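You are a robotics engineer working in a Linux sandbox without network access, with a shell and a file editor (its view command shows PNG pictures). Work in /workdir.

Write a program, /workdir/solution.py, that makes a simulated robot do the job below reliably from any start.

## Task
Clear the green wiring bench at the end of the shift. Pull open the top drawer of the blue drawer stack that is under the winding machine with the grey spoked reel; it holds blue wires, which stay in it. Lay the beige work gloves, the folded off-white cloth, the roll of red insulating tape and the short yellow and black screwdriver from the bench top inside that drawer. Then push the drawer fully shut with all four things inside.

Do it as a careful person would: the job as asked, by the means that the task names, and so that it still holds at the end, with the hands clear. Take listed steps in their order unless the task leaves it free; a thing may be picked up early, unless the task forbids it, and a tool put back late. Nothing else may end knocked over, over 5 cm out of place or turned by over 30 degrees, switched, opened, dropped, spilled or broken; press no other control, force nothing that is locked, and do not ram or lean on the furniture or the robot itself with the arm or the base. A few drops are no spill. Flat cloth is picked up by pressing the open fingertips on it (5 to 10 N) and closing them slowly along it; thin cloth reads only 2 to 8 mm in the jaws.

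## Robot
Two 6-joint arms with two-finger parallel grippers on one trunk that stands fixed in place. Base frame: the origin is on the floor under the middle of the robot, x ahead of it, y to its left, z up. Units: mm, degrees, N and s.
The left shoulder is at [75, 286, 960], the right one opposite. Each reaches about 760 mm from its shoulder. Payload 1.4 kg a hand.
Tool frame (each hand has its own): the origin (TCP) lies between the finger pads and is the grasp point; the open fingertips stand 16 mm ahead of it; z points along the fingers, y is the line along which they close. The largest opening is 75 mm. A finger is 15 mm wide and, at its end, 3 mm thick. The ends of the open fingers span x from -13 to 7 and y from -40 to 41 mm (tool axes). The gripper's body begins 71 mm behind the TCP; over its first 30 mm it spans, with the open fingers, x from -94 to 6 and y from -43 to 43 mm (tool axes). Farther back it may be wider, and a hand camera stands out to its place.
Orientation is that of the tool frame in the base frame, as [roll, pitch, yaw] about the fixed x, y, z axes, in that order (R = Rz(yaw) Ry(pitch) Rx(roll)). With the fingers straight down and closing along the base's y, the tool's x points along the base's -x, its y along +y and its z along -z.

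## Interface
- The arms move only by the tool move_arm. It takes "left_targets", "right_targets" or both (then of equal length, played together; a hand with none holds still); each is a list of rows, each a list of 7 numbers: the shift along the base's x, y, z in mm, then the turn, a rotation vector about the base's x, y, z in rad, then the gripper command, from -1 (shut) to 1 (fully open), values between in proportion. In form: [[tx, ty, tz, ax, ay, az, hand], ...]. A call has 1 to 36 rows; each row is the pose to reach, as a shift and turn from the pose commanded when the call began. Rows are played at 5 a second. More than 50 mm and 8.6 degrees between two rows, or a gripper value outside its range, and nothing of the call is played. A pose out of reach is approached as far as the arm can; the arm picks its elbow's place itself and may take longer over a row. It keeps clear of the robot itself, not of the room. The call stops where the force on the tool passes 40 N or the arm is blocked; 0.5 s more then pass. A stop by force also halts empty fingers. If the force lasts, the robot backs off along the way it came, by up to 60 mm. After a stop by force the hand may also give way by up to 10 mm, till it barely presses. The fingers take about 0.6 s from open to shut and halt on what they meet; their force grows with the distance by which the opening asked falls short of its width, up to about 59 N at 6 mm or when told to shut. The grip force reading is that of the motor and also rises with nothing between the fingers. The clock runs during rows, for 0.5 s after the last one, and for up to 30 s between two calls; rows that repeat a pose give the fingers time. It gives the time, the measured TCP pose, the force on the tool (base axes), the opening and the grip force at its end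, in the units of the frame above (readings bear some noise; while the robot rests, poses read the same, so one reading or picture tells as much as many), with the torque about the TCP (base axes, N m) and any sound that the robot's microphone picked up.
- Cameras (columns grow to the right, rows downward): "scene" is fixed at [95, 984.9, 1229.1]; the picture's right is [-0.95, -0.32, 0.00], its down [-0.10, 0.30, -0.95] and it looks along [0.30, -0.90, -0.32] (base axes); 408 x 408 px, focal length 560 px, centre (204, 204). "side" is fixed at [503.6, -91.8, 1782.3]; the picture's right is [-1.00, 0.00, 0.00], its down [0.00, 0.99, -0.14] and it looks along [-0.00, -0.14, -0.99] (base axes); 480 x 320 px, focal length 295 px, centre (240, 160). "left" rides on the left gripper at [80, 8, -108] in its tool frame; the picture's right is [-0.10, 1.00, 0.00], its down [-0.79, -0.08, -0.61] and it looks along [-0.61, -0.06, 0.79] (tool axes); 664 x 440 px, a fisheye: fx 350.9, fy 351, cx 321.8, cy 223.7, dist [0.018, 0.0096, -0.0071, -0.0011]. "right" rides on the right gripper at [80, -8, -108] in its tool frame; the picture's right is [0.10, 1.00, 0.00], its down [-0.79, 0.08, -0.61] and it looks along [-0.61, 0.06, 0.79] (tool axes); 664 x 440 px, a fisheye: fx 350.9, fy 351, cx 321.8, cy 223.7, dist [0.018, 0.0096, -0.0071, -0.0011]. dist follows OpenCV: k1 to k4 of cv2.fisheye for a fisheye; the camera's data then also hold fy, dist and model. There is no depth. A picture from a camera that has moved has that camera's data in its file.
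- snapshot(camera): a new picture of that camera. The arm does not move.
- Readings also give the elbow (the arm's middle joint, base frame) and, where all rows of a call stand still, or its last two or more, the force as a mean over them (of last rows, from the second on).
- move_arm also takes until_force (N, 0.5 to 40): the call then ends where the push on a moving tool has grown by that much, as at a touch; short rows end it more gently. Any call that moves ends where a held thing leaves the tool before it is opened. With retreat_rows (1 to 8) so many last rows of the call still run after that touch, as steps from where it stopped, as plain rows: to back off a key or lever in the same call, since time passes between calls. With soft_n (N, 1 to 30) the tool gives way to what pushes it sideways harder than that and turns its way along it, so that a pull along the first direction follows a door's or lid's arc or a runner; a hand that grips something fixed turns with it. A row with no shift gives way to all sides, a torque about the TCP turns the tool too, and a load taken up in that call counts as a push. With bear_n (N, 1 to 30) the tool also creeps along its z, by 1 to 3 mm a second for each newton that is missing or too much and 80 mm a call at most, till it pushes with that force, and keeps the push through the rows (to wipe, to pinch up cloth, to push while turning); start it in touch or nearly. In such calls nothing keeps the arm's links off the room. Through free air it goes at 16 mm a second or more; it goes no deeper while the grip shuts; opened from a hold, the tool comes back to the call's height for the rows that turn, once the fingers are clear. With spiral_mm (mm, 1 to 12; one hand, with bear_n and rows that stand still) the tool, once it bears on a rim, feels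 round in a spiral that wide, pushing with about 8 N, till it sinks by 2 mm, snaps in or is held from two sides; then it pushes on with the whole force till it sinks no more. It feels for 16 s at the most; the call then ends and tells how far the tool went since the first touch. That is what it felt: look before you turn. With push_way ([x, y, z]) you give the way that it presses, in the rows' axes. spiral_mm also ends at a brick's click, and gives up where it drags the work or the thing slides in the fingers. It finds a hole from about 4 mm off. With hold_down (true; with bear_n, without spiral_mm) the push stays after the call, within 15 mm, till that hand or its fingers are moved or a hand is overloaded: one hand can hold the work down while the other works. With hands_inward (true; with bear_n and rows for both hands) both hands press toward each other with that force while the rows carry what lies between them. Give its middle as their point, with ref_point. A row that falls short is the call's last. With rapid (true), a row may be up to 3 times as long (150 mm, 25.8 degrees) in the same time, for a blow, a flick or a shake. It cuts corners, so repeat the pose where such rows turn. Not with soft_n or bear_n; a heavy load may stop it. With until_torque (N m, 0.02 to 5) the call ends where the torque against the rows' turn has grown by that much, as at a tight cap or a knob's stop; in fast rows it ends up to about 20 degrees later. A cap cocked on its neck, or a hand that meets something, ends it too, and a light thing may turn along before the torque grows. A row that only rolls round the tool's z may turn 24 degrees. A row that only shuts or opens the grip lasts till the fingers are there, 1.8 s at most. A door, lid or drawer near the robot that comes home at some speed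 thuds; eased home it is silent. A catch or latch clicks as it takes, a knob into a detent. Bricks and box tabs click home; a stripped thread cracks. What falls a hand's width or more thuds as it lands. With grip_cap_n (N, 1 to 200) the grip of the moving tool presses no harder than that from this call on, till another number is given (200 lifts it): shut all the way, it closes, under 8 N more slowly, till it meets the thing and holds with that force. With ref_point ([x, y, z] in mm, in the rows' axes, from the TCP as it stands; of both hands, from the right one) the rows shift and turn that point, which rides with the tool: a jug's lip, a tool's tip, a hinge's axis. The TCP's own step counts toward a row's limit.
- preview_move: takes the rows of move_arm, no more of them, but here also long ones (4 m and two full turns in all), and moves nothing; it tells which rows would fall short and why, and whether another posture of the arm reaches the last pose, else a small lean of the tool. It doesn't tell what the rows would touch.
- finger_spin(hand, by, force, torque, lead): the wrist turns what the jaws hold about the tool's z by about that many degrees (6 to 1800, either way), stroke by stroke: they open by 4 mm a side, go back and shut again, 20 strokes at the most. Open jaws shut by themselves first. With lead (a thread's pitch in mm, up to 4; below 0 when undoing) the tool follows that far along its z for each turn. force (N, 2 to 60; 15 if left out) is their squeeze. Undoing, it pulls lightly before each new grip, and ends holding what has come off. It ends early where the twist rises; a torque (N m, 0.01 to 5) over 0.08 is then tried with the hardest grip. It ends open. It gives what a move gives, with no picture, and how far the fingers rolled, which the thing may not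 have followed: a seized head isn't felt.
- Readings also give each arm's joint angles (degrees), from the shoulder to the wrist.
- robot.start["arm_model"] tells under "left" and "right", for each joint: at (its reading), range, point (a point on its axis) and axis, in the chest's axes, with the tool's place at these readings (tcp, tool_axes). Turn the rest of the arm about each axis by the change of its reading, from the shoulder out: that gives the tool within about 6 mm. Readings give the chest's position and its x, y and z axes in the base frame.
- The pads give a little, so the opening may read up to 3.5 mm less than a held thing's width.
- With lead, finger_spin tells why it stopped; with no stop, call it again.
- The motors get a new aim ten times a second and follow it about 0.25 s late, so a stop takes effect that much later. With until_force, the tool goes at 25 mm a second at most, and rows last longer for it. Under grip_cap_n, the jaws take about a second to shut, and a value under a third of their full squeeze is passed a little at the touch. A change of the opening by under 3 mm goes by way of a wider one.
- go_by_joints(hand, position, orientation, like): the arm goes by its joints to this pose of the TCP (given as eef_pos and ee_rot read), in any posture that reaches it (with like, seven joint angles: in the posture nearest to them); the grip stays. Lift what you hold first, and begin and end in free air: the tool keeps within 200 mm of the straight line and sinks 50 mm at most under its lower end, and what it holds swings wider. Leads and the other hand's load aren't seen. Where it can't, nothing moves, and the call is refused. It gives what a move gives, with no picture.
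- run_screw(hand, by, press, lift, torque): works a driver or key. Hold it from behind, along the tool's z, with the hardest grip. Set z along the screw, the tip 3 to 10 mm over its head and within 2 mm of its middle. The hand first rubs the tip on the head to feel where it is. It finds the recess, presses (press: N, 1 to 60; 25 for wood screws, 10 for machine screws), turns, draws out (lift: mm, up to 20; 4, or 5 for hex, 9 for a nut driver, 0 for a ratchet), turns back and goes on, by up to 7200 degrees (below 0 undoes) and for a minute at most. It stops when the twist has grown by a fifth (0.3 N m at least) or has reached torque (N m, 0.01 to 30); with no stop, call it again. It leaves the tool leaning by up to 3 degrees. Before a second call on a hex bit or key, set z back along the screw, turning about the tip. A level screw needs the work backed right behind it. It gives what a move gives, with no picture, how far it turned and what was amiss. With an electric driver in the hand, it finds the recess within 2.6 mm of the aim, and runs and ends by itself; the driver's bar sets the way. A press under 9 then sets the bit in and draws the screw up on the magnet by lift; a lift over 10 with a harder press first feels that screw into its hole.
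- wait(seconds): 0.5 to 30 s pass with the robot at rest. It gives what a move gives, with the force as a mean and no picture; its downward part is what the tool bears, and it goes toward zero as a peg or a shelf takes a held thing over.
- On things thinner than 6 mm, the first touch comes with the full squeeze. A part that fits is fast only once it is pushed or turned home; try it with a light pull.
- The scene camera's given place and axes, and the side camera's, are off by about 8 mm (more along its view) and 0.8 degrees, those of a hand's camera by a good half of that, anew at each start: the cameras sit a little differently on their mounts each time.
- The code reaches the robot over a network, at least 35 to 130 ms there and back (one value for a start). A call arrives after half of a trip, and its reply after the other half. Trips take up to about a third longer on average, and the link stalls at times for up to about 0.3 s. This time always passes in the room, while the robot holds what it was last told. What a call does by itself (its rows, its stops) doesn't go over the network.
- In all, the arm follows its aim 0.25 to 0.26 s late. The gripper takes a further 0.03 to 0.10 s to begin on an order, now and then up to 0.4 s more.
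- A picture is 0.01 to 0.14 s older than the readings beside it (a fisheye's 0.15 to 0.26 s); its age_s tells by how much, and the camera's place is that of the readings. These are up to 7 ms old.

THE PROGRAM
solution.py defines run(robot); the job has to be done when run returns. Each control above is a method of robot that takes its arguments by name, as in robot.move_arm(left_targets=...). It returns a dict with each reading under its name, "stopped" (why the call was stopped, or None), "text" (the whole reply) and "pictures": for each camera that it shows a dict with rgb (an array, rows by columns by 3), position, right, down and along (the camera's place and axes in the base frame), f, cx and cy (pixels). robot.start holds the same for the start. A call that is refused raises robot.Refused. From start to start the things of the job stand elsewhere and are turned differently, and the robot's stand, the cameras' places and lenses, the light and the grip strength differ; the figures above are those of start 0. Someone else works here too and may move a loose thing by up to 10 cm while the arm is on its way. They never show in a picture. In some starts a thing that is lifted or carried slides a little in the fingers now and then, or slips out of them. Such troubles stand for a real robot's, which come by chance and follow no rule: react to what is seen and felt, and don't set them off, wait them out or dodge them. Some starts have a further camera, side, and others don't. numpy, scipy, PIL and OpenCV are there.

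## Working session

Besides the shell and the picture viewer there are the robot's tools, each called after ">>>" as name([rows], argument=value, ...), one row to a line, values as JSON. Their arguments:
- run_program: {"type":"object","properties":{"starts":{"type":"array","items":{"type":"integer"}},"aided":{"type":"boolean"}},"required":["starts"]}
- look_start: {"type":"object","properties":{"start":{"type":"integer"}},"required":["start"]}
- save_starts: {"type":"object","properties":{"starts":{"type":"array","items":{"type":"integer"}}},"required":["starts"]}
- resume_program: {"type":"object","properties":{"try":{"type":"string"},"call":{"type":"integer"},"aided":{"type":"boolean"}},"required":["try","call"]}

Start 0 reads:
clock: 0.0
left_eef_pos: [265.6, 65.2, 989.6]
left_ee_rot: [180.0, 0.3, 179.7]
left_ft_force: [-0.3, 0.3, -0.5]
left_moment: [0.02, -0.02, 0.04]
left_opening: 75.0
left_grasp_force: 0.1
left_joint angles: [43.4, 15.4, 0.0, 84.8, 79.6, 90.2, 43.1]
left_elbow: [124.8, 238.1, 1215.1]
right_eef_pos: [285.7, -170.6, 989.0]
right_ee_rot: [179.7, -0.2, 180.0]
right_ft_force: [-0.7, -0.1, 0.4]
right_moment: [-0.03, -0.01, 0.03]
right_opening: 75.0
right_grasp_force: 0.1
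right_joint angles: [25.4, 6.0, 0.0, 96.3, 77.8, 89.7, 25.4]
right_elbow: [103.1, -280.1, 1223.1]
chest position: [0.1, 0.2, 960.0]
chest axes: [[1.0, -0.0002, 0.0], [0.0002, 1.0, 0.0], [0.0, 0.0, 1.0]]
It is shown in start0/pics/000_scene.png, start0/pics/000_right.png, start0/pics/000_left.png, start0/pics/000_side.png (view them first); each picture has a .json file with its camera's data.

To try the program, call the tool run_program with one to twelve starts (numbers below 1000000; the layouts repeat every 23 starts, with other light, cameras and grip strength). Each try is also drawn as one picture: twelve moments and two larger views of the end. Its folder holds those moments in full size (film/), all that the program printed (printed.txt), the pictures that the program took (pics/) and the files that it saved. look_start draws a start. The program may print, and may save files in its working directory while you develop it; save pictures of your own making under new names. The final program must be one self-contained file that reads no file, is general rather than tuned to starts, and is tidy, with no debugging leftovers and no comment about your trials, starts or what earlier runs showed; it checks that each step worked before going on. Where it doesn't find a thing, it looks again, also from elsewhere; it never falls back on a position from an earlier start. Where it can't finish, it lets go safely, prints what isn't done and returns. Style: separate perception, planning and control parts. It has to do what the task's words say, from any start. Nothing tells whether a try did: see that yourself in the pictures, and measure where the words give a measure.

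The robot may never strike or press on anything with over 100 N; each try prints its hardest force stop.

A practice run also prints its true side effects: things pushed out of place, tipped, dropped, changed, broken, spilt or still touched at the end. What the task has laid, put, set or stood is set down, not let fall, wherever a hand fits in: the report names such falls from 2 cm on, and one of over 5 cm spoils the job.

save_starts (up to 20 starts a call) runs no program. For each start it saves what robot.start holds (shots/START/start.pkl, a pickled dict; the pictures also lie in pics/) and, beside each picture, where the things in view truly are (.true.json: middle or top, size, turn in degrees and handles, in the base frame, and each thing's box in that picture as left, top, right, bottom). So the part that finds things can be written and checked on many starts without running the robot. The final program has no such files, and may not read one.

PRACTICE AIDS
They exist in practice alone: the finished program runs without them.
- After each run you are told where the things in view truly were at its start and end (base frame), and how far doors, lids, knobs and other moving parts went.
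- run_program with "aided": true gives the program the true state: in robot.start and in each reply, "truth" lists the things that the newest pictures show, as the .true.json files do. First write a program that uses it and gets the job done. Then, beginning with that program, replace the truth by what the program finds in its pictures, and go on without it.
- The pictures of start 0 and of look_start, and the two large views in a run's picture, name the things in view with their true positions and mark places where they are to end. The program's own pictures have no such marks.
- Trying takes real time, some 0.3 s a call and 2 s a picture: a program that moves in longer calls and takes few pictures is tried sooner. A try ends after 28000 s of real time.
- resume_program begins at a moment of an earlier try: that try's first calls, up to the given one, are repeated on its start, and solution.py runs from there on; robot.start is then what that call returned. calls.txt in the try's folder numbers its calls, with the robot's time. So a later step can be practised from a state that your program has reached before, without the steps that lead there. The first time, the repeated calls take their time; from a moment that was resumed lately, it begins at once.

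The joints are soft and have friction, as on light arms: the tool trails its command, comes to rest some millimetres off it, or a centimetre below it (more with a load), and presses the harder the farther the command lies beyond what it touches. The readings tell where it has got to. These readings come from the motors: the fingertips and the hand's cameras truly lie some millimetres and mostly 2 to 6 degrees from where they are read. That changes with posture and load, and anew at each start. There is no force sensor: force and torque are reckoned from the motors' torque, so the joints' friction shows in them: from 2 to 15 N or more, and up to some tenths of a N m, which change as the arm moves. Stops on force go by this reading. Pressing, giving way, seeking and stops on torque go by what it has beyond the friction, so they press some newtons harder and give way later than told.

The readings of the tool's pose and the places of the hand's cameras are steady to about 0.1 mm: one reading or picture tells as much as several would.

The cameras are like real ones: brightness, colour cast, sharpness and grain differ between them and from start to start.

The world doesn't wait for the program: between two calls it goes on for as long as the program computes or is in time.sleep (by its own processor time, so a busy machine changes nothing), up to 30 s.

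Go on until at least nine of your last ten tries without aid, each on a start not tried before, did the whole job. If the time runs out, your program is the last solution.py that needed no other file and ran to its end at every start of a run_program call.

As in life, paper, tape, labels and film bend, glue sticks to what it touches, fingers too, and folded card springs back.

```bash
cd /workdir; ls -laR . | head -50; cat start0/pics/*.json; nproc; free -g; python3 -c "import numpy, scipy, cv2, PIL; print(numpy.__version__, scipy.__version__, cv2.__version__, PIL.__version__)"; pip list 2>/dev/null
```

```text
.:
total 16
drwxr-xr-x  4 agent agent 4096 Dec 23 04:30 .
drwxr-xr-x 22 root  root  4096 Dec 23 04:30 ..
drwxr-xr-x  2 agent agent 4096 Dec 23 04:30 pics
drwxr-xr-x  3 agent agent 4096 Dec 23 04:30 start0

./pics:
total 8
drwxr-xr-x 2 agent agent 4096 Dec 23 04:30 .
drwxr-xr-x 4 agent agent 4096 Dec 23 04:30 ..

./start0:
total 12
drwxr-xr-x 3 agent agent 4096 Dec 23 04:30 .
drwxr-xr-x 4 agent agent 4096 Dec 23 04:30 ..
drwxr-xr-x 2 agent agent 4096 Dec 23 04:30 pics

./start0/pics:
total 1240
drwxr-xr-x 2 agent agent   4096 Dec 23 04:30 .
drwxr-xr-x 3 agent agent   4096 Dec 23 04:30 ..
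-rw-r--r-- 1 agent agent    272 Jan  1  1970 000_left.json
-rw-r--r-- 1 agent agent 380662 Jan  1  1970 000_left.png
-rw-r--r-- 1 agent agent    273 Jan  1  1970 000_right.json
-rw-r--r-- 1 agent agent 372605 Jan  1  1970 000_right.png
-rw-r--r-- 1 agent agent    195 Jan  1  1970 000_scene.json
-rw-r--r-- 1 agent agent 247198 Jan  1  1970 000_scene.png
-rw-r--r-- 1 agent agent    193 Jan  1  1970 000_side.json
-rw-r--r-- 1 agent agent 240648 Jan  1  1970 000_side.png
{"position": [184.3, 72.8, 1096.7], "right": [0.1031, 0.9947, 0.0036], "down": [0.7832, -0.0834, 0.6161], "along": [0.6131, -0.0607, -0.7877], "f": 350.9, "cx": 321.8, "cy": 223.7, "fy": 351.0, "dist": [0.018, 0.0096, -0.0071, -0.0011], "model": "fisheye", "age_s": 0.216}{"position": [206.7, -178.9, 1096.9], "right": [-0.0973, 0.9953, 0.0081], "down": [0.7896, 0.0722, 0.6094], "along": [0.6058, 0.0657, -0.7928], "f": 350.9, "cx": 321.8, "cy": 223.7, "fy": 351.0, "dist": [0.018, 0.0096, -0.0071, -0.0011], "model": "fisheye", "age_s": 0.233}{"position": [95.0, 984.9, 1229.1], "right": [-0.948, -0.3181, 0.0], "down": [-0.1011, 0.3013, -0.9481], "along": [0.3016, -0.8989, -0.3178], "f": 560.5, "cx": 204.0, "cy": 204.0, "age_s": 0.119}{"position": [503.6, -91.8, 1782.3], "right": [-1.0, 0.0048, 0.0], "down": [0.0047, 0.9904, -0.1384], "along": [-0.0007, -0.1384, -0.9904], "f": 294.7, "cx": 240.0, "cy": 160.0, "age_s": 0.119}2
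               total        used        free      shared  buff/cache   available
Mem:               3           0           3           0           0           3
Swap:              0           0           0
2.3.5 1.16.1 4.12.0 12.3.0
```

View /workdir/start0/pics/000_scene.png

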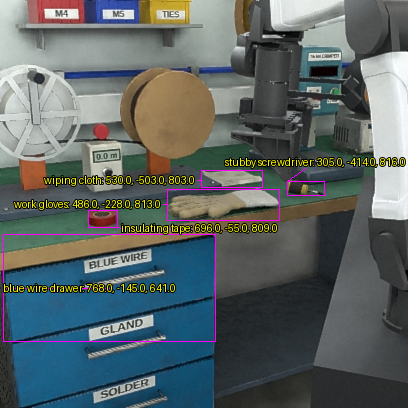

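View /workdir/start0/pics/000_right.png

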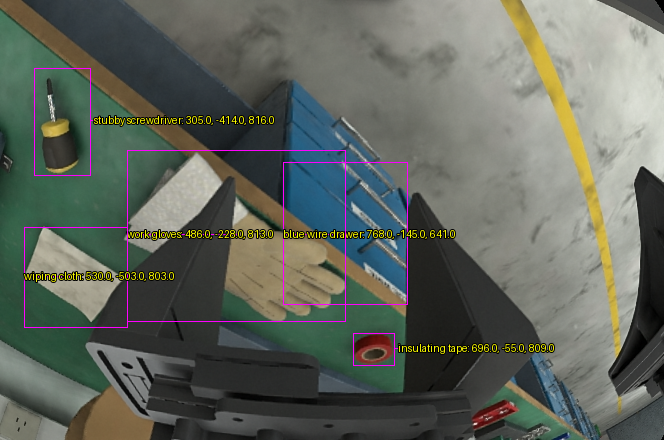

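View /workdir/start0/pics/000_left.png

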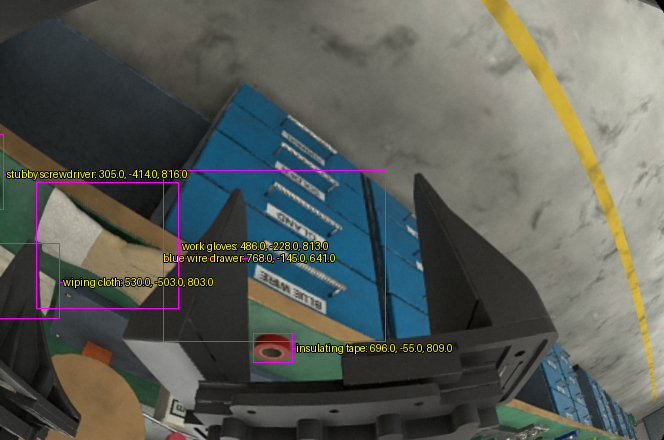

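View /workdir/start0/pics/000_side.png

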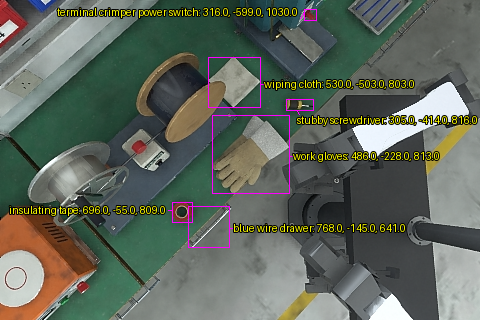

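>>> save_starts(starts=[0,1,2,3,4,5,6,7,8,9,10,11,12,13,14,15,16,17,18,19])

```text
shots/0: start.pkl, pics/000_scene.true.json, pics/000_right.true.json, pics/000_left.true.json, pics/000_side.true.json
shots/1: start.pkl, pics/000_scene.true.json, pics/000_right.true.json, pics/000_left.true.json, pics/000_side.true.json
shots/2: start.pkl, pics/000_scene.true.json, pics/000_right.true.json, pics/000_left.true.json, pics/000_side.true.json
shots/3: start.pkl, pics/000_scene.true.json, pics/000_right.true.json, pics/000_left.true.json, pics/000_side.true.json
shots/4: start.pkl, pics/000_scene.true.json, pics/000_right.true.json, pics/000_left.true.json, pics/000_side.true.json
shots/5: start.pkl, pics/000_scene.true.json, pics/000_right.true.json, pics/000_left.true.json, pics/000_side.true.json
shots/6: start.pkl, pics/000_scene.true.json, pics/000_right.true.json, pics/000_left.true.json, pics/000_side.true.json
shots/7: start.pkl, pics/000_scene.true.json, pics/000_right.true.json, pics/000_left.true.json, pics/000_side.true.json
shots/8: start.pkl, pics/000_scene.true.json, pics/000_right.true.json, pics/000_left.true.json, pics/000_side.true.json
shots/9: start.pkl, pics/000_scene.true.json, pics/000_right.true.json, pics/000_left.true.json, pics/000_side.true.json
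shots/10: start.pkl, pics/000_scene.true.json, pics/000_right.true.json, pics/000_left.true.json, pics/000_side.true.json
shots/11: start.pkl, pics/000_scene.true.json, pics/000_right.true.json, pics/000_left.true.json, pics/000_side.true.json
shots/12: start.pkl, pics/000_scene.true.json, pics/000_right.true.json, pics/000_left.true.json, pics/000_side.true.json
shots/13: start.pkl, pics/000_scene.true.json, pics/000_right.true.json, pics/000_left.true.json, pics/000_side.true.json
shots/14: start.pkl, pics/000_scene.true.json, pics/000_right.true.json, pics/000_left.true.json, pics/000_side.true.json
shots/15: start.pkl, pics/000_scene.true.json, pics/000_right.true.json, pics/000_left.true.json, pics/000_side.true.json
shots/16: start.pkl, pics/000_scene.true.json, pics/000_right.true.json, pics/000_left.true.json, pics/000_side.true.json
shots/17: start.pkl, pics/000_scene.true.json, pics/000_right.true.json, pics/000_left.true.json, pics/000_side.true.json
shots/18: start.pkl, pics/000_scene.true.json, pics/000_right.true.json, pics/000_left.true.json, pics/000_side.true.json
shots/19: start.pkl, pics/000_scene.true.json, pics/000_right.true.json, pics/000_left.true.json, pics/000_side.true.json
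```

>>> save_starts(starts=[20,21,22,23,24,25,26,27,28,29,30,31,32,33,34,35,36,37,38,39])

```text
shots/20: start.pkl, pics/000_scene.true.json, pics/000_right.true.json, pics/000_left.true.json, pics/000_side.true.json
shots/21: start.pkl, pics/000_scene.true.json, pics/000_right.true.json, pics/000_left.true.json, pics/000_side.true.json
shots/22: start.pkl, pics/000_scene.true.json, pics/000_right.true.json, pics/000_left.true.json, pics/000_side.true.json
shots/23: start.pkl, pics/000_scene.true.json, pics/000_right.true.json, pics/000_left.true.json, pics/000_side.true.json
shots/24: start.pkl, pics/000_scene.true.json, pics/000_right.true.json, pics/000_left.true.json, pics/000_side.true.json
shots/25: start.pkl, pics/000_scene.true.json, pics/000_right.true.json, pics/000_left.true.json, pics/000_side.true.json
shots/26: start.pkl, pics/000_scene.true.json, pics/000_right.true.json, pics/000_left.true.json, pics/000_side.true.json
shots/27: start.pkl, pics/000_scene.true.json, pics/000_right.true.json, pics/000_left.true.json, pics/000_side.true.json
shots/28: start.pkl, pics/000_scene.true.json, pics/000_right.true.json, pics/000_left.true.json, pics/000_side.true.json
shots/29: start.pkl, pics/000_scene.true.json, pics/000_right.true.json, pics/000_left.true.json, pics/000_side.true.json
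shots/30: start.pkl, pics/000_scene.true.json, pics/000_right.true.json, pics/000_left.true.json, pics/000_side.true.json
shots/31: start.pkl, pics/000_scene.true.json, pics/000_right.true.json, pics/000_left.true.json, pics/000_side.true.json
shots/32: start.pkl, pics/000_scene.true.json, pics/000_right.true.json, pics/000_left.true.json, pics/000_side.true.json
shots/33: start.pkl, pics/000_scene.true.json, pics/000_right.true.json, pics/000_left.true.json, pics/000_side.true.json
shots/34: start.pkl, pics/000_scene.true.json, pics/000_right.true.json, pics/000_left.true.json, pics/000_side.true.json
shots/35: start.pkl, pics/000_scene.true.json, pics/000_right.true.json, pics/000_left.true.json, pics/000_side.true.json
shots/36: start.pkl, pics/000_scene.true.json, pics/000_right.true.json, pics/000_left.true.json, pics/000_side.true.json
shots/37: start.pkl, pics/000_scene.true.json, pics/000_right.true.json, pics/000_left.true.json, pics/000_side.true.json
shots/38: start.pkl, pics/000_scene.true.json, pics/000_right.true.json, pics/000_left.true.json, pics/000_side.true.json
shots/39: start.pkl, pics/000_scene.true.json, pics/000_right.true.json, pics/000_left.true.json, pics/000_side.true.json
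```

```bash
cd /workdir; ls shots/0 shots/0/pics; for c in scene side right; do cat shots/0/pics/000_$c.true.json; echo; done; python3 -c "
import pickle,pprint
d=pickle.load(open('shots/0/start.pkl','rb'))
for k,v in d.items():
    if k=='pictures':
        for c,p in v.items():
            print(c,{a:(b if a!='rgb' else b.shape) for a,b in p.items()})
    else: print(k,':',v)
"
```

```text
shots/0:
pics
start.pkl

shots/0/pics:
000_left.json
000_left.png
000_left.true.json
000_right.json
000_right.png
000_right.true.json
000_scene.json
000_scene.png
000_scene.true.json
000_side.json
000_side.png
000_side.true.json
{"time_s": 0.0, "things": [{"name": "blue wire drawer", "centre": [768.0, -145.0, 641.0], "handles": [[616.0, 6.0, 699.0]], "moves": "slides", "axis": [-0.71, 0.71, 0.0], "now": 0.0, "shut_open": [0.0, 400.0], "box": [3, 234, 215, 341]}, {"name": "work gloves", "centre": [486.0, -228.0, 813.0], "size": [270.0, 161.0, 26.0], "yaw": 45.0, "tilt": 0, "foot_top_z": [800.0, 826.0], "box": [167, 189, 279, 220]}, {"name": "wiping cloth", "centre": [530.0, -503.0, 803.0], "corners": [[531.0, -409.0, 802.0], [439.0, -501.0, 801.0], [530.0, -595.0, 801.0], [621.0, -502.0, 801.0]], "top_z": 817.0, "own_corners": [[530.0, -595.0, 801.0], [535.0, -592.0, 803.0], [531.0, -589.0, 804.0], [526.0, -590.0, 806.0]], "lies_open": 0.27, "box": [201, 170, 262, 187]}, {"name": "insulating tape", "centre": [696.0, -55.0, 809.0], "size": [62.0, 62.0, 19.0], "yaw": 153.0, "tilt": 0, "foot_top_z": [800.0, 819.0], "box": [88, 210, 117, 227]}, {"name": "stubby screwdriver", "centre": [305.0, -414.0, 816.0], "size": [95.0, 36.0, 33.0], "yaw": 176.0, "tilt": 0, "foot_top_z": [800.0, 833.0], "handles": [[331.0, -415.0, 816.0]], "box": [287, 181, 324, 195]}, {"name": "terminal crimper power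 switch", "centre": [316.0, -599.0, 1030.0], "handles": [[312.0, -595.0, 1030.0]], "moves": "turns", "axis": [0.71, -0.71, 0.0], "pivot": [325.0, -608.0, 1030.0], "now": 0.0, "shut_open": [0.0, 90.0]}]}
{"time_s": 0.0, "things": [{"name": "blue wire drawer", "centre": [768.0, -145.0, 641.0], "handles": [[616.0, 6.0, 699.0]], "moves": "slides", "axis": [-0.71, 0.71, 0.0], "now": 0.0, "shut_open": [0.0, 400.0], "box": [188, 206, 229, 247]}, {"name": "work gloves", "centre": [486.0, -228.0, 813.0], "size": [270.0, 161.0, 26.0], "yaw": 45.0, "tilt": 0, "foot_top_z": [800.0, 826.0], "box": [212, 115, 289, 193]}, {"name": "wiping cloth", "centre": [530.0, -503.0, 803.0], "corners": [[531.0, -409.0, 802.0], [439.0, -501.0, 801.0], [530.0, -595.0, 801.0], [621.0, -502.0, 801.0]], "top_z": 817.0, "own_corners": [[530.0, -595.0, 801.0], [535.0, -592.0, 803.0], [531.0, -589.0, 804.0], [526.0, -590.0, 806.0]], "lies_open": 0.27, "box": [208, 57, 260, 107]}, {"name": "insulating tape", "centre": [696.0, -55.0, 809.0], "size": [62.0, 62.0, 19.0], "yaw": 153.0, "tilt": 0, "foot_top_z": [800.0, 819.0], "box": [172, 202, 192, 222]}, {"name": "stubby screwdriver", "centre": [305.0, -414.0, 816.0], "size": [95.0, 36.0, 33.0], "yaw": 176.0, "tilt": 0, "foot_top_z": [800.0, 833.0], "handles": [[331.0, -415.0, 816.0]], "box": [286, 99, 313, 110]}, {"name": "terminal crimper power switch", "centre": [316.0, -599.0, 1030.0], "handles": [[312.0, -595.0, 1030.0]], "moves": "turns", "axis": [0.71, -0.71, 0.0], "pivot": [325.0, -608.0, 1030.0], "now": 0.0, "shut_open": [0.0, 90.0], "box": [304, 9, 316, 20]}]}
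{"time_s": 0.0, "things": [{"name": "blue wire drawer", "centre": [768.0, -145.0, 641.0], "handles": [[616.0, 6.0, 699.0]], "moves": "slides", "axis": [-0.71, 0.71, 0.0], "now": 0.0, "shut_open": [0.0, 400.0], "box": [283, 162, 407, 304]}, {"name": "work gloves", "centre": [486.0, -228.0, 813.0], "size": [270.0, 161.0, 26.0], "yaw": 45.0, "tilt": 0, "foot_top_z": [800.0, 826.0], "box": [127, 150, 345, 321]}, {"name": "wiping cloth", "centre": [530.0, -503.0, 803.0], "corners": [[531.0, -409.0, 802.0], [439.0, -501.0, 801.0], [530.0, -595.0, 801.0], [621.0, -502.0, 801.0]], "top_z": 817.0, "own_corners": [[530.0, -595.0, 801.0], [535.0, -592.0, 803.0], [531.0, -589.0, 804.0], [526.0, -590.0, 806.0]], "lies_open": 0.27, "box": [24, 227, 127, 327]}, {"name": "insulating tape", "centre": [696.0, -55.0, 809.0], "size": [62.0, 62.0, 19.0], "yaw": 153.0, "tilt": 0, "foot_top_z": [800.0, 819.0], "box": [353, 333, 394, 365]}, {"name": "stubby screwdriver", "centre": [305.0, -414.0, 816.0], "size": [95.0, 36.0, 33.0], "yaw": 176.0, "tilt": 0, "foot_top_z": [800.0, 833.0], "handles": [[331.0, -415.0, 816.0]], "box": [34, 68, 90, 175]}, {"name": "terminal crimper power switch", "centre": [316.0, -599.0, 1030.0], "handles": [[312.0, -595.0, 1030.0]], "moves": "turns", "axis": [0.71, -0.71, 0.0], "pivot": [325.0, -608.0, 1030.0], "now": 0.0, "shut_open": [0.0, 90.0]}]}
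stopped : None
text : clock: 0.0
left_eef_pos: [265.6, 65.2, 989.6]
left_ee_rot: [180.0, 0.3, 179.7]
left_ft_force: [-0.3, 0.3, -0.5]
left_moment: [0.02, -0.02, 0.04]
left_opening: 75.0
left_grasp_force: 0.1
left_joint angles: [43.4, 15.4, 0.0, 84.8, 79.6, 90.2, 43.1]
left_elbow: [124.8, 238.1, 1215.1]
right_eef_pos: [285.7, -170.6, 989.0]
right_ee_rot: [179.7, -0.2, 180.0]
right_ft_force: [-0.7, -0.1, 0.4]
right_moment: [-0.03, -0.01, 0.03]
right_opening: 75.0
right_grasp_force: 0.1
right_joint angles: [25.4, 6.0, 0.0, 96.3, 77.8, 89.7, 25.4]
right_elbow: [103.1, -280.1, 1223.1]
chest position: [0.1, 0.2, 960.0]
chest axes: [[1.0, -0.0002, 0.0], [0.0002, 1.0, 0.0], [0.0, 0.0, 1.0]]
clock : 0.0
left_eef_pos : [265.6, 65.2, 989.6]
left_ee_rot : [180.0, 0.3, 179.7]
left_ft_force : [-0.3, 0.3, -0.5]
left_moment : [0.02, -0.02, 0.04]
left_opening : 75.0
left_grasp_force : 0.1
left_joint angles : [43.4, 15.4, 0.0, 84.8, 79.6, 90.2, 43.1]
left_elbow : [124.8, 238.1, 1215.1]
right_eef_pos : [285.7, -170.6, 989.0]
right_ee_rot : [179.7, -0.2, 180.0]
right_ft_force : [-0.7, -0.1, 0.4]
right_moment : [-0.03, -0.01, 0.03]
right_opening : 75.0
right_grasp_force : 0.1
right_joint angles : [25.4, 6.0, 0.0, 96.3, 77.8, 89.7, 25.4]
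right_elbow : [103.1, -280.1, 1223.1]
chest position : [0.1, 0.2, 960.0]
chest axes : [[1.0, -0.0002, 0.0], [0.0002, 1.0, 0.0], [0.0, 0.0, 1.0]]
scene {'position': array([  95. ,  984.9, 1229.1]), 'right': array([-0.948 , -0.3181,  0.    ]), 'down': array([-0.1011,  0.3013, -0.9481]), 'along': array([ 0.3016, -0.8989, -0.3178]), 'f': 560.5, 'cx': 204.0, 'cy': 204.0, 'age_s': 0.119, 'rgb': (408, 408, 3)}
right {'position': array([ 206.7, -178.9, 1096.9]), 'right': array([-0.0973,  0.9953,  0.0081]), 'down': array([0.7896, 0.0722, 0.6094]), 'along': array([ 0.6058,  0.0657, -0.7928]), 'f': 350.9, 'cx': 321.8, 'cy': 223.7, 'fy': 351.0, 'dist': array([ 0.018 ,  0.0096, -0.0071, -0.0011]), 'model': 'fisheye', 'age_s': 0.233, 'rgb': (440, 664, 3)}
left {'position': array([ 184.3,   72.8, 1096.7]), 'right': array([0.1031, 0.9947, 0.0036]), 'down': array([ 0.7832, -0.0834,  0.6161]), 'along': array([ 0.6131, -0.0607, -0.7877]), 'f': 350.9, 'cx': 321.8, 'cy': 223.7, 'fy': 351.0, 'dist': array([ 0.018 ,  0.0096, -0.0071, -0.0011]), 'model': 'fisheye', 'age_s': 0.216, 'rgb': (440, 664, 3)}
side {'position': array([ 503.6,  -91.8, 1782.3]), 'right': array([-1.    ,  0.0048,  0.    ]), 'down': array([ 0.0047,  0.9904, -0.1384]), 'along': array([-7.000e-04, -1.384e-01, -9.904e-01]), 'f': 294.7, 'cx': 240.0, 'cy': 160.0, 'age_s': 0.119, 'rgb': (320, 480, 3)}
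arm_model : {'left': {'at': [43.38, 15.37, 0.0, 84.81, 79.57, 90.23, 43.11], 'range': [[-148.0, 173.0], [-88.0, 118.0], [0.0, 0.0], [2.0, 175.0], [-88.0, 88.0], [2.0, 178.0], [-118.0, 118.0]], 'point': [[60.0, 300.0, -40.9], [74.5, 286.2, 0.0], [74.5, 286.2, 0.0], [125.4, 238.2, 254.6], [308.4, 65.3, 270.3], [337.3, 38.0, 196.4], [308.8, 65.1, 161.0]], 'axis': [[0.0, 0.0, -1.0], [0.6868, 0.7268, 0.0], [0.0, 0.0, 0.0], [0.6868, 0.7268, 0.0], [0.6868, 0.7268, 0.0], [0.7268, -0.6868, 0.0042], [-0.0058, 0.0, 1.0]], 'slides': [False, False, False, False, False, False, False], 'tcp': [265.6, 65.3, 29.7], 'tool_axes': [[-1.0, 0.0046, -0.0058], [0.0046, 1.0, 0.0], [0.0058, 0.0, -1.0]]}, 'right': {'at': [25.45, 5.98, 0.0, 96.27, 77.81, 89.66, 25.4], 'range': [[-148.0, 173.0], [-88.0, 118.0], [0.0, 0.0], [2.0, 175.0], [-88.0, 88.0], [2.0, 178.0], [-118.0, 118.0]], 'point': [[60.0, -300.0, -40.9], [78.0, -291.4, 0.0], [78.0, -291.4, 0.0], [102.9, -279.6, 262.6], [330.6, -171.2, 269.2], [366.2, -154.3, 195.1], [330.4, -171.1, 159.9]], 'axis': [[0.0, 0.0, 1.0], [-0.4297, 0.903, 0.0], [0.0, 0.0, 0.0], [-0.4297, 0.903, 0.0], [-0.4297, 0.903, 0.0], [-0.903, -0.4297, 0.0011], [-0.0036, 0.0049, -1.0]], 'slides': [False, False, False, False, False, False, False], 'tcp': [285.9, -170.5, 29.0], 'tool_axes': [[-1.0, -0.0008, 0.0036], [-0.0008, 1.0, 0.0049], [-0.0036, 0.0049, -1.0]]}}
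```

```bash
cd /workdir; cat > tab.py <<'E'
import pickle,json,glob,os,numpy as np
def truth(s):
    T={}
    for f in glob.glob(f'shots/{s}/pics/*.true.json'):
        for t in json.load(open(f))['things']: T[t['name']]=t
    return T
if __name__=='__main__':
  for s in sorted(int(x) for x in os.listdir('shots')):
    T=truth(s); d=pickle.load(open(f'shots/{s}/start.pkl','rb'))
    D=T['blue wire drawer']; a=np.array(D['axis'][:2]); a/=np.linalg.norm(a); h=np.array(D['handles'][0]); u=np.array([a[1],-a[0]])
    ang=np.degrees(np.arctan2(a[1],a[0]))
    def L(p): p=np.array(p[:2])-h[:2]; return '(%4d,%4d)'%(p@u,p@a)
    o=f"{s:2d} h={h} ang={ang:5.1f} "
    for n in ['work gloves','wiping cloth','insulating tape','stubby screwdriver']:
        t=T.get(n)
        if t: o+=f"{n.split()[1][:4]} {[int(x) for x in t['centre']]} {L(t['centre'])} y{t.get('yaw',0):.0f} "
        else: o+=n+' NONE '
    print(o, list(d['pictures']).__len__(), [n for n in T if n not in ['work gloves','wiping cloth','insulating tape','stubby screwdriver','blue wire drawer']].__len__())
E
python3 tab.py
python3 -c "
import pickle,numpy as np
from tab import truth
names=set()
for s in range(40):
    d=pickle.load(open(f'shots/{s}/start.pkl','rb'))
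    T=truth(s); names|=set(T)
    print(s,d['left_eef_pos'],d['right_eef_pos'],d['chest position'],d['pictures']['scene']['position'],d['pictures']['scene']['along'],d['pictures']['scene']['f'],d['pictures']['side']['position'],d['pictures']['side']['f'],T['work gloves']['size'],T['insulating tape']['size'],T['stubby screwdriver']['size'])
print(names)
"
```

```text
 0 h=[616.   6. 699.] ang=135.0 glov [486, -228, 813] (-257, -73) y45 clot [530, -503, 803] (-420,-299) y0 tape [696, -55, 809] (  13, -99) y153 scre [305, -414, 816] (-516, -77) y176  4 1
 1 h=[616. -64. 699.] ang=135.0 glov [486, -298, 813] (-257, -73) y45 clot [530, -573, 803] (-420,-299) y0 tape [750, -129, 809] (  48,-140) y-122 scre [366, -508, 816] (-490,-137) y-68  4 1
 2 h=[531. 190. 699.] ang=180.0 glov [604, -67, 813] (-257, -73) y90 clot [830, -230, 803] (-420,-299) y0 tape [610, 212, 809] (  22, -79) y-60 scre [628, -319, 816] (-509, -97) y124  4 0
 3 h=[ 510. -100.  699.] ang=135.0 glov [380, -334, 813] (-257, -73) y45 clot [424, -609, 803] (-420,-299) y0 tape [624, -151, 809] (  44,-116) y13 scre [284, -525, 816] (-460,-140) y2  4 2
 4 h=[581. -29. 699.] ang=135.0 glov [450, -263, 813] (-258, -72) y45 clot [495, -538, 803] (-420,-299) y0 tape [622, -122, 809] ( -36, -94) y-18 scre [286, -466, 816] (-517,-100) y171  4 1
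 5 h=[581. -29. 699.] ang=135.0 glov [450, -263, 813] (-258, -72) y45 clot [495, -538, 803] (-420,-299) y0 tape [701, -139, 809] (   7,-162) y28 scre [258, -449, 816] (-525, -68) y-147  4 3
 6 h=[651. -29. 699.] ang=135.0 glov [521, -263, 813] (-257, -73) y45 clot [566, -538, 803] (-420,-299) y0 tape [790, -52, 809] (  82,-114) y-33 scre [343, -442, 816] (-509, -74) y-135  4 1
 7 h=[581. -29. 699.] ang=135.0 glov [450, -263, 813] (-258, -72) y45 clot [495, -538, 803] (-420,-299) y0 tape [655, -76, 809] (  19, -85) y-163 scre [224, -477, 816] (-569, -64) y138  4 2
 8 h=[ 510. -170.  699.] ang=135.0 glov [380, -404, 813] (-257, -73) y45 clot [424, -679, 803] (-420,-299) y0 tape [616, -257, 809] (  13,-136) y-109 scre [198, -567, 816] (-501, -60) y22  4 2
 9 h=[651. -29. 699.] ang=135.0 glov [521, -263, 813] (-257, -73) y45 clot [566, -538, 803] (-420,-299) y0 tape [751, -69, 809] (  42, -98) y11 scre [349, -424, 816] (-492, -65) y-178  4 0
10 h=[581. -29. 699.] ang=135.0 glov [450, -263, 813] (-258, -72) y45 clot [495, -538, 803] (-420,-299) y0 tape [667, -180, 809] ( -45,-167) y-129 scre [295, -413, 816] (-473, -69) y88  4 1
11 h=[651. -29. 699.] ang=135.0 glov [521, -263, 813] (-257, -73) y45 clot [566, -538, 803] (-420,-299) y0 tape [737, -51, 809] (  45, -76) y-92 scre [458, -471, 816] (-449,-176) y-48  4 0
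12 h=[651.  42. 699.] ang=135.0 glov [521, -192, 813] (-257, -73) y45 clot [566, -467, 803] (-420,-299) y0 tape [716, -43, 809] ( -14,-106) y-60 scre [337, -386, 816] (-524, -80) y168  4 3
13 h=[581. -29. 699.] ang=135.0 glov [450, -263, 813] (-258, -72) y45 clot [495, -538, 803] (-420,-299) y0 tape [648, -111, 809] ( -10,-105) y105 scre [353, -480, 816] (-480,-157) y98  4 2
14 h=[581. -29. 699.] ang=135.0 glov [450, -263, 813] (-258, -72) y45 clot [495, -538, 803] (-420,-299) y0 tape [679, -103, 809] (  16,-121) y-18 scre [267, -464, 816] (-529, -85) y94  4 1
15 h=[531. 190. 699.] ang=180.0 glov [604, -67, 813] (-257, -73) y90 clot [830, -230, 803] (-420,-299) y0 tape [642, 267, 809] (  77,-111) y-34 scre [655, -292, 816] (-482,-124) y-128  4 0
16 h=[581. -29. 699.] ang=135.0 glov [450, -263, 813] (-258, -72) y45 clot [495, -538, 803] (-420,-299) y0 tape [655, -151, 809] ( -33,-138) y76 scre [283, -423, 816] (-489, -67) y-170  4 4
17 h=[581. -29. 699.] ang=135.0 glov [450, -263, 813] (-258, -72) y45 clot [495, -538, 803] (-420,-299) y0 tape [686, -157, 809] ( -16,-164) y14 scre [264, -431, 816] (-508, -60) y124  4 4
18 h=[531. 190. 699.] ang=180.0 glov [604, -67, 813] (-257, -73) y90 clot [830, -230, 803] (-420,-299) y0 tape [626, 182, 809] (  -8, -95) y-154 scre [587, -339, 816] (-529, -56) y180  4 0
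19 h=[616.   6. 699.] ang=135.0 glov [486, -228, 813] (-257, -73) y45 clot [530, -503, 803] (-420,-299) y0 tape [697, 12, 809] (  61, -53) y-28 scre [311, -424, 816] (-519, -88) y71  4 3
20 h=[ 581. -170.  699.] ang=135.0 glov [450, -404, 813] (-258, -72) y45 clot [495, -679, 803] (-420,-299) y0 tape [730, -245, 809] (  52,-158) y-21 scre [260, -604, 816] (-533, -79) y-140  4 0
21 h=[581. -29. 699.] ang=135.0 glov [450, -263, 813] (-258, -72) y45 clot [495, -538, 803] (-420,-299) y0 tape [704, -119, 809] (  23,-150) y-39 scre [303, -424, 816] (-475, -82) y-102  4 2
22 h=[581. -29. 699.] ang=135.0 glov [450, -263, 813] (-258, -72) y45 clot [495, -538, 803] (-420,-299) y0 tape [614, -108, 809] ( -32, -79) y-109 scre [271, -453, 816] (-519, -80) y-80  4 3
23 h=[616.   6. 699.] ang=135.0 glov [486, -228, 813] (-257, -73) y45 clot [530, -503, 803] (-420,-299) y0 tape [696, -55, 809] (  13, -99) y153 scre [305, -414, 816] (-516, -77) y176  4 2
24 h=[616. -64. 699.] ang=135.0 glov [486, -298, 813] (-257, -73) y45 clot [530, -573, 803] (-420,-299) y0 tape [750, -129, 809] (  48,-140) y-122 scre [366, -508, 816] (-490,-137) y-68  4 1
25 h=[531. 190. 699.] ang=180.0 glov [604, -67, 813] (-257, -73) y90 clot [830, -230, 803] (-420,-299) y0 tape [610, 212, 809] (  22, -79) y-60 scre [628, -319, 816] (-509, -97) y124  4 0
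26 h=[ 510. -100.  699.] ang=135.0 glov [380, -334, 813] (-257, -73) y45 clot [424, -609, 803] (-420,-299) y0 tape [624, -151, 809] (  44,-116) y13 scre [284, -525, 816] (-460,-140) y2  4 3
27 h=[581. -29. 699.] ang=135.0 glov [450, -263, 813] (-258, -72) y45 clot [495, -538, 803] (-420,-299) y0 tape [622, -122, 809] ( -36, -94) y-18 scre [286, -466, 816] (-517,-100) y171  4 4
28 h=[581. -29. 699.] ang=135.0 glov [450, -263, 813] (-258, -72) y45 clot [495, -538, 803] (-420,-299) y0 tape [701, -139, 809] (   7,-162) y28 scre [258, -449, 816] (-525, -68) y-147  4 2
29 h=[651. -29. 699.] ang=135.0 glov [521, -263, 813] (-257, -73) y45 clot [566, -538, 803] (-420,-299) y0 tape [790, -52, 809] (  82,-114) y-33 scre [343, -442, 816] (-509, -74) y-135  4 5
30 h=[581. -29. 699.] ang=135.0 glov [450, -263, 813] (-258, -72) y45 clot [495, -538, 803] (-420,-299) y0 tape [655, -76, 809] (  19, -85) y-163 scre [224, -477, 816] (-569, -64) y138  4 3
31 h=[ 510. -170.  699.] ang=135.0 glov [380, -404, 813] (-257, -73) y45 clot [424, -679, 803] (-420,-299) y0 tape [616, -257, 809] (  13,-136) y-109 scre [198, -567, 816] (-501, -60) y22  4 1
32 h=[651. -29. 699.] ang=135.0 glov [521, -263, 813] (-257, -73) y45 clot [566, -538, 803] (-420,-299) y0 tape [751, -69, 809] (  42, -98) y11 scre [349, -424, 816] (-492, -65) y-178  4 1
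33 h=[581. -29. 699.] ang=135.0 glov [450, -263, 813] (-258, -72) y45 clot [495, -538, 803] (-420,-299) y0 tape [667, -180, 809] ( -45,-167) y-129 scre [295, -413, 816] (-473, -69) y88  4 4
34 h=[651. -29. 699.] ang=135.0 glov [521, -263, 813] (-257, -73) y45 clot [566, -538, 803] (-420,-299) y0 tape [737, -51, 809] (  45, -76) y-92 scre [458, -471, 816] (-449,-176) y-48  4 1
35 h=[651.  42. 699.] ang=135.0 glov [521, -192, 813] (-257, -73) y45 clot [566, -467, 803] (-420,-299) y0 tape [716, -43, 809] ( -14,-106) y-60 scre [337, -386, 816] (-524, -80) y168  4 1
36 h=[581. -29. 699.] ang=135.0 glov [450, -263, 813] (-258, -72) y45 clot [495, -538, 803] (-420,-299) y0 tape [648, -111, 809] ( -10,-105) y105 scre [353, -480, 816] (-480,-157) y98  4 1
37 h=[581. -29. 699.] ang=135.0 glov [450, -263, 813] (-258, -72) y45 clot [495, -538, 803] (-420,-299) y0 tape [679, -103, 809] (  16,-121) y-18 scre [267, -464, 816] (-529, -85) y94  4 1
38 h=[531. 190. 699.] ang=180.0 glov [604, -67, 813] (-257, -73) y90 clot [830, -230, 803] (-420,-299) y0 tape [642, 267, 809] (  77,-111) y-34 scre [655, -292, 816] (-482,-124) y-128  4 0
39 h=[581. -29. 699.] ang=135.0 glov [450, -263, 813] (-258, -72) y45 clot [495, -538, 803] (-420,-299) y0 tape [655, -151, 809] ( -33,-138) y76 scre [283, -423, 816] (-489, -67) y-170  4 3
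0 [265.6, 65.2, 989.6] [285.7, -170.6, 989.0] [0.1, 0.2, 960.0] [  95.   984.9 1229.1] [ 0.3016 -0.8989 -0.3178] 560.5 [ 503.6  -91.8 1782.3] 294.7 [270.0, 161.0, 26.0] [62.0, 62.0, 19.0] [95.0, 36.0, 33.0]
1 [270.3, 40.3, 989.6] [306.3, -284.9, 989.4] [0.0, -0.0, 959.9] [ 890.4  608.7 1090.1] [-0.4738 -0.8299 -0.2944] 461.5 [ 589.4  220.4 2064. ] 411.5 [270.0, 161.0, 26.0] [62.0, 62.0, 19.0] [95.0, 36.0, 33.0]
2 [247.8, 480.5, 987.6] [250.4, -107.3, 1010.4] [0.0, -0.1, 960.0] [ 114.5 -772.  1142. ] [ 0.5066  0.8167 -0.2763] 411.0 [ 356.1  -24.3 1818.8] 326.0 [270.0, 161.0, 26.0] [62.0, 62.0, 19.0] [95.0, 36.0, 33.0]
3 [271.7, 4.3, 991.3] [268.4, -329.9, 988.5] [0.0, -0.1, 960.0] [ 785.1  561.9 1198.9] [-0.4223 -0.8163 -0.3941] 474.4 [ 170.9 -427.4 2105.3] 439.6 [270.0, 161.0, 26.0] [62.0, 62.0, 19.0] [95.0, 36.0, 33.0]
4 [267.0, 59.7, 989.9] [274.2, -189.8, 1028.6] [0.1, 0.1, 959.9] [ 843.4  607.4 1179.1] [-0.511  -0.78   -0.3612] 510.6 [ 398.  -114.9 1781.8] 292.6 [270.0, 161.0, 26.0] [62.0, 62.0, 19.0] [95.0, 36.0, 33.0]
5 [268.4, 55.2, 989.8] [288.4, -268.4, 988.8] [0.1, 0.0, 960.0] [ 634.3  702.3 1038.8] [-0.2551 -0.9387 -0.232 ] 437.5 [ 395.2   21.  1758.4] 284.5 [270.0, 161.0, 26.0] [62.0, 62.0, 19.0] [95.0, 36.0, 33.0]
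6 [270.6, 39.0, 988.9] [328.6, -218.4, 989.1] [-0.1, 0.1, 960.0] [ 772.2  693.2 1037.6] [-0.3108 -0.9168 -0.2507] 426.4 [ 364.2  -90.4 1759.5] 343.7 [270.0, 161.0, 26.0] [62.0, 62.0, 19.0] [95.0, 36.0, 33.0]
7 [273.2, 17.4, 990.4] [324.2, -223.6, 1009.8] [-0.1, -0.2, 959.9] [ 266.7 1035.4 1110.5] [ 0.1197 -0.9668 -0.2259] 560.5 [ 333.3   91.  2096.7] 401.5 [270.0, 161.0, 26.0] [62.0, 62.0, 19.0] [95.0, 36.0, 33.0]
8 [306.7, 299.7, 1029.9] [242.3, -354.5, 1030.0] [-0.2, -0.0, 960.1] [ 828.8  589.  1237.2] [-0.5538 -0.7427 -0.3764] 391.1 [ 510.  -659.9 1837.5] 388.8 [270.0, 161.0, 26.0] [62.0, 62.0, 19.0] [95.0, 36.0, 33.0]
9 [272.7, 26.4, 990.0] [277.4, -185.9, 1029.2] [0.0, 0.1, 959.9] [ 826.1  632.4 1215.5] [-0.3808 -0.8216 -0.4242] 449.8 [ 523.3 -100.3 1782.4] 288.9 [270.0, 161.0, 26.0] [62.0, 62.0, 19.0] [95.0, 36.0, 33.0]
10 [271.5, 38.3, 989.6] [307.5, -245.5, 989.1] [0.0, -0.1, 960.1] [ 462.7  699.  1180.7] [-0.0776 -0.9224 -0.3783] 476.0 [ 473.1  -81.1 1786.2] 337.9 [270.0, 161.0, 26.0] [62.0, 62.0, 19.0] [95.0, 36.0, 33.0]
11 [272.6, 28.2, 990.2] [287.2, -170.2, 989.2] [0.1, 0.1, 960.0] [ 635.2  677.7 1145.3] [-0.1689 -0.9132 -0.3708] 444.3 [ 563.3  124.9 1721. ] 288.4 [270.0, 161.0, 26.0] [62.0, 62.0, 19.0] [95.0, 36.0, 33.0]
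12 [262.9, 69.5, 989.8] [331.9, -212.1, 989.5] [0.1, -0.1, 959.9] [ 792.4  727.1 1113.8] [-0.3722 -0.8731 -0.3149] 483.4 [ 658.7   87.5 2108.6] 439.6 [270.0, 161.0, 26.0] [62.0, 62.0, 19.0] [95.0, 36.0, 33.0]
13 [272.2, 27.3, 990.4] [320.7, -228.7, 989.2] [0.1, 0.0, 959.9] [ 281.3 1026.2 1169.1] [ 0.1083 -0.9572 -0.2686] 560.5 [ 499.7  -40.7 2121.9] 439.6 [270.0, 161.0, 26.0] [62.0, 62.0, 19.0] [95.0, 36.0, 33.0]
14 [269.5, 47.4, 990.0] [300.5, -255.3, 989.3] [-0.0, 0.2, 959.8] [ 395.6 1055.7 1118.3] [ 0.0099 -0.9728 -0.2313] 560.5 [ 509.7  -67.7 1779.8] 336.2 [270.0, 161.0, 26.0] [62.0, 62.0, 19.0] [95.0, 36.0, 33.0]
15 [242.2, 485.1, 987.4] [267.2, -60.5, 989.4] [0.1, 0.0, 960.2] [ 136.9  920.6 1083.5] [ 0.3964 -0.8782 -0.2678] 515.9 [ 415.9  285.3 1804.6] 309.4 [270.0, 161.0, 26.0] [62.0, 62.0, 19.0] [95.0, 36.0, 33.0]
16 [272.7, 27.0, 990.1] [339.3, -296.6, 989.6] [-0.1, 0.1, 960.1] [ 214.6 1043.3 1100.8] [ 0.1555 -0.9656 -0.2084] 560.5 [ 535.9   96.5 1746.2] 309.1 [270.0, 161.0, 26.0] [62.0, 62.0, 19.0] [95.0, 36.0, 33.0]
17 [273.3, 16.9, 990.4] [290.4, -266.7, 988.9] [0.2, -0.1, 959.9] [ 276.2  702.2 1050.2] [ 0.1475 -0.9593 -0.2408] 504.9 [ 214.1 -361.9 2093.7] 439.6 [270.0, 161.0, 26.0] [62.0, 62.0, 19.0] [95.0, 36.0, 33.0]
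18 [333.8, 211.2, 989.3] [263.2, -72.7, 989.0] [0.2, 0.1, 960.0] [ 245.9 -822.7 1117.2] [ 0.3878  0.8875 -0.249 ] 412.2 [ 291.1  -17.5 2118.6] 439.6 [270.0, 161.0, 26.0] [62.0, 62.0, 19.0] [95.0, 36.0, 33.0]
19 [266.7, 61.7, 989.7] [316.2, -236.0, 989.3] [0.1, 0.1, 960.0] [ 614.  1049.1 1239.8] [-0.1456 -0.9308 -0.3353] 560.5 [ 336.  -169.6 1763.1] 307.8 [270.0, 161.0, 26.0] [62.0, 62.0, 19.0] [95.0, 36.0, 33.0]
20 [305.8, 302.0, 988.1] [219.1, -326.2, 988.0] [-0.0, -0.0, 960.0] [ 999.6  554.7 1110.5] [-0.6663 -0.6929 -0.2754] 336.3 [ 591.5  -66.3 1870.7] 402.2 [270.0, 161.0, 26.0] [62.0, 62.0, 19.0] [95.0, 36.0, 33.0]
21 [272.1, 28.0, 990.3] [292.6, -264.5, 988.9] [0.0, 0.1, 959.9] [ 503.5  738.  1008.3] [-0.1056 -0.9742 -0.1997] 448.7 [ 510.4  -70.3 1782.5] 337.3 [270.0, 161.0, 26.0] [62.0, 62.0, 19.0] [95.0, 36.0, 33.0]
22 [270.4, 44.3, 990.2] [305.9, -248.3, 989.2] [0.0, 0.1, 960.0] [ 774.3  633.7 1179.8] [-0.4468 -0.8157 -0.3674] 498.9 [ 531.8  -63.  2131.5] 439.6 [270.0, 161.0, 26.0] [62.0, 62.0, 19.0] [95.0, 36.0, 33.0]
23 [270.8, 35.1, 990.2] [320.4, -227.5, 1019.3] [0.1, -0.1, 960.0] [ 214.3  694.9 1040.3] [ 0.2729 -0.931  -0.2423] 479.7 [ 377.8 -136.5 1772.8] 268.9 [270.0, 161.0, 26.0] [62.0, 62.0, 19.0] [95.0, 36.0, 33.0]
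24 [272.7, 24.0, 990.0] [318.6, -233.4, 989.5] [-0.1, -0.1, 960.0] [ 915.5  587.5 1135.3] [-0.4953 -0.7997 -0.3392] 466.6 [ 580.    15.3 1761. ] 311.8 [270.0, 161.0, 26.0] [62.0, 62.0, 19.0] [95.0, 36.0, 33.0]
25 [287.7, 168.3, 989.5] [310.6, -114.8, 989.1] [-0.1, 0.1, 960.0] [  71.2  788.5 1027.7] [ 0.4746 -0.8531 -0.2167] 480.3 [ 515.8  -79.8 1791.3] 439.6 [270.0, 161.0, 26.0] [62.0, 62.0, 19.0] [95.0, 36.0, 33.0]
26 [272.8, -26.5, 992.0] [311.8, -343.4, 989.2] [-0.0, -0.1, 959.8] [ 548.8  672.7 1054.4] [-0.1545 -0.9553 -0.252 ] 482.8 [ 121.4 -349.4 1736.8] 419.3 [270.0, 161.0, 26.0] [62.0, 62.0, 19.0] [95.0, 36.0, 33.0]
27 [270.4, 42.8, 990.3] [320.6, -294.4, 989.1] [-0.2, 0.2, 960.1] [ 597.8 1048.9 1163.1] [-0.1838 -0.9487 -0.2572] 560.5 [ 307.5 -213.5 1770.9] 326.1 [270.0, 161.0, 26.0] [62.0, 62.0, 19.0] [95.0, 36.0, 33.0]
28 [272.8, 25.6, 990.3] [288.9, -267.9, 1022.0] [-0.1, 0.2, 960.2] [ 959.4  877.2 1365.1] [-0.4388 -0.801  -0.4073] 560.5 [ 757.6 -305.9 1737.8] 402.7 [270.0, 161.0, 26.0] [62.0, 62.0, 19.0] [95.0, 36.0, 33.0]
29 [267.5, 57.7, 988.7] [223.6, -500.7, 987.3] [0.0, 0.0, 960.1] [ 508.6 1031.1 1170.3] [-0.0032 -0.9579 -0.2871] 560.5 [ 412.6    5.4 2122.9] 431.5 [270.0, 161.0, 26.0] [62.0, 62.0, 19.0] [95.0, 36.0, 33.0]
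30 [272.0, 14.0, 990.9] [317.3, -297.0, 989.0] [-0.0, -0.1, 959.9] [ 799.9  978.1 1233.2] [-0.3383 -0.8849 -0.32  ] 560.5 [ 385.8 -198.4 1783.6] 293.2 [270.0, 161.0, 26.0] [62.0, 62.0, 19.0] [95.0, 36.0, 33.0]
31 [272.3, -4.9, 991.0] [281.8, -327.7, 1034.0] [0.1, -0.1, 959.8] [ 359.9  599.7 1018.6] [ 0.0406 -0.9765 -0.2118] 491.6 [ 338.9 -185.6 1783.6] 295.2 [270.0, 161.0, 26.0] [62.0, 62.0, 19.0] [95.0, 36.0, 33.0]
32 [268.1, 55.2, 989.9] [329.0, -217.8, 989.4] [-0.1, 0.0, 960.0] [ 817.5  638.3 1208.1] [-0.3717 -0.8291 -0.4177] 450.7 [ 658.    40.2 2114.3] 439.6 [270.0, 161.0, 26.0] [62.0, 62.0, 19.0] [95.0, 36.0, 33.0]
33 [271.6, 40.8, 991.1] [317.9, -300.0, 989.2] [0.1, 0.0, 959.9] [ 283.5  706.9 1067.9] [ 0.1201 -0.9583 -0.2595] 502.6 [ 382.8 -180.9 2135.7] 439.6 [270.0, 161.0, 26.0] [62.0, 62.0, 19.0] [95.0, 36.0, 33.0]
34 [271.7, 35.5, 990.3] [273.2, -191.4, 1027.5] [0.0, -0.3, 959.9] [ 897.9  616.9 1147.1] [-0.4676 -0.8065 -0.3617] 460.8 [ 363.3   -2.7 1732.1] 295.9 [270.0, 161.0, 26.0] [62.0, 62.0, 19.0] [95.0, 36.0, 33.0]
35 [259.0, 87.2, 988.4] [295.3, -152.7, 989.1] [0.1, -0.1, 960.1] [ 941.8  663.4 1139. ] [-0.5281 -0.7815 -0.3321] 496.7 [ 432.5  -97.9 1770.6] 335.3 [270.0, 161.0, 26.0] [62.0, 62.0, 19.0] [95.0, 36.0, 33.0]
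36 [272.2, 27.8, 990.5] [298.9, -256.3, 989.0] [0.1, 0.0, 960.0] [ 559.9  704.  1092.6] [-0.1839 -0.9378 -0.2945] 483.2 [ 548.5   28.4 1754.5] 338.1 [270.0, 161.0, 26.0] [62.0, 62.0, 19.0] [95.0, 36.0, 33.0]
37 [271.9, 28.5, 990.1] [320.6, -229.2, 989.6] [0.1, 0.1, 959.9] [ 345.2  713.3 1004.7] [ 0.0675 -0.9771 -0.202 ] 471.8 [ 565.3   -2.6 1765.2] 346.2 [270.0, 161.0, 26.0] [62.0, 62.0, 19.0] [95.0, 36.0, 33.0]
38 [322.1, 229.9, 989.1] [266.1, -56.9, 990.1] [-0.0, 0.0, 960.0] [ 254.2  891.6 1039.6] [ 0.2812 -0.9306 -0.2342] 465.2 [ 494.1 -186.9 1770.9] 390.6 [270.0, 161.0, 26.0] [62.0, 62.0, 19.0] [95.0, 36.0, 33.0]
39 [269.0, 52.6, 989.7] [284.9, -272.0, 1023.3] [0.1, -0.1, 960.0] [ 156.2 1029.3 1096.5] [ 0.2078 -0.9565 -0.2048] 560.5 [ 351.8  178.5 2079.8] 391.7 [270.0, 161.0, 26.0] [62.0, 62.0, 19.0] [95.0, 36.0, 33.0]
{'motor wire', 'work gloves', 'insulating tape', 'stubby screwdriver', 'terminal crimper ram', 'blue wire drawer', 'wiping cloth', 'terminal crimper power switch', 'terminal crimper crimp button', 'wire tray', 'lead coiler zero button'}
```

```bash
cd /workdir; mkdir -p v; cat > mont.py <<'E'
import sys,cv2,numpy as np
def mont(ims,cols,out,labels=None,scale=1):
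    ims=[cv2.imread(i) if isinstance(i,str) else i for i in ims]
    ims=[cv2.resize(i,None,fx=scale,fy=scale,interpolation=cv2.INTER_AREA if scale<1 else cv2.INTER_CUBIC) if scale!=1 else i.copy() for i in ims]
    h=max(i.shape[0] for i in ims); w=max(i.shape[1] for i in ims)
    rows=(len(ims)+cols-1)//cols
    M=np.zeros((rows*h,cols*w,3),np.uint8)
    for k,i in enumerate(ims):
        if i.ndim==2: i=cv2.cvtColor(i,cv2.COLOR_GRAY2BGR)
        if labels: cv2.putText(i,str(labels[k]),(4,16),0,0.55,(0,255,255),2)
        M[k//cols*h:k//cols*h+i.shape[0],k%cols*w:k%cols*w+i.shape[1]]=i
    cv2.imwrite(out,M)
E
python3 -c "
from mont import mont
S=[1,2,3,5,7,8,11,15,18,20,25,29]
mont([f'shots/{s}/pics/000_scene.png' for s in S],4,'v/a.png',S)
mont([f'shots/{s}/pics/000_side.png' for s in S],4,'v/b.png',S)
"
```

```text
(no output)
```

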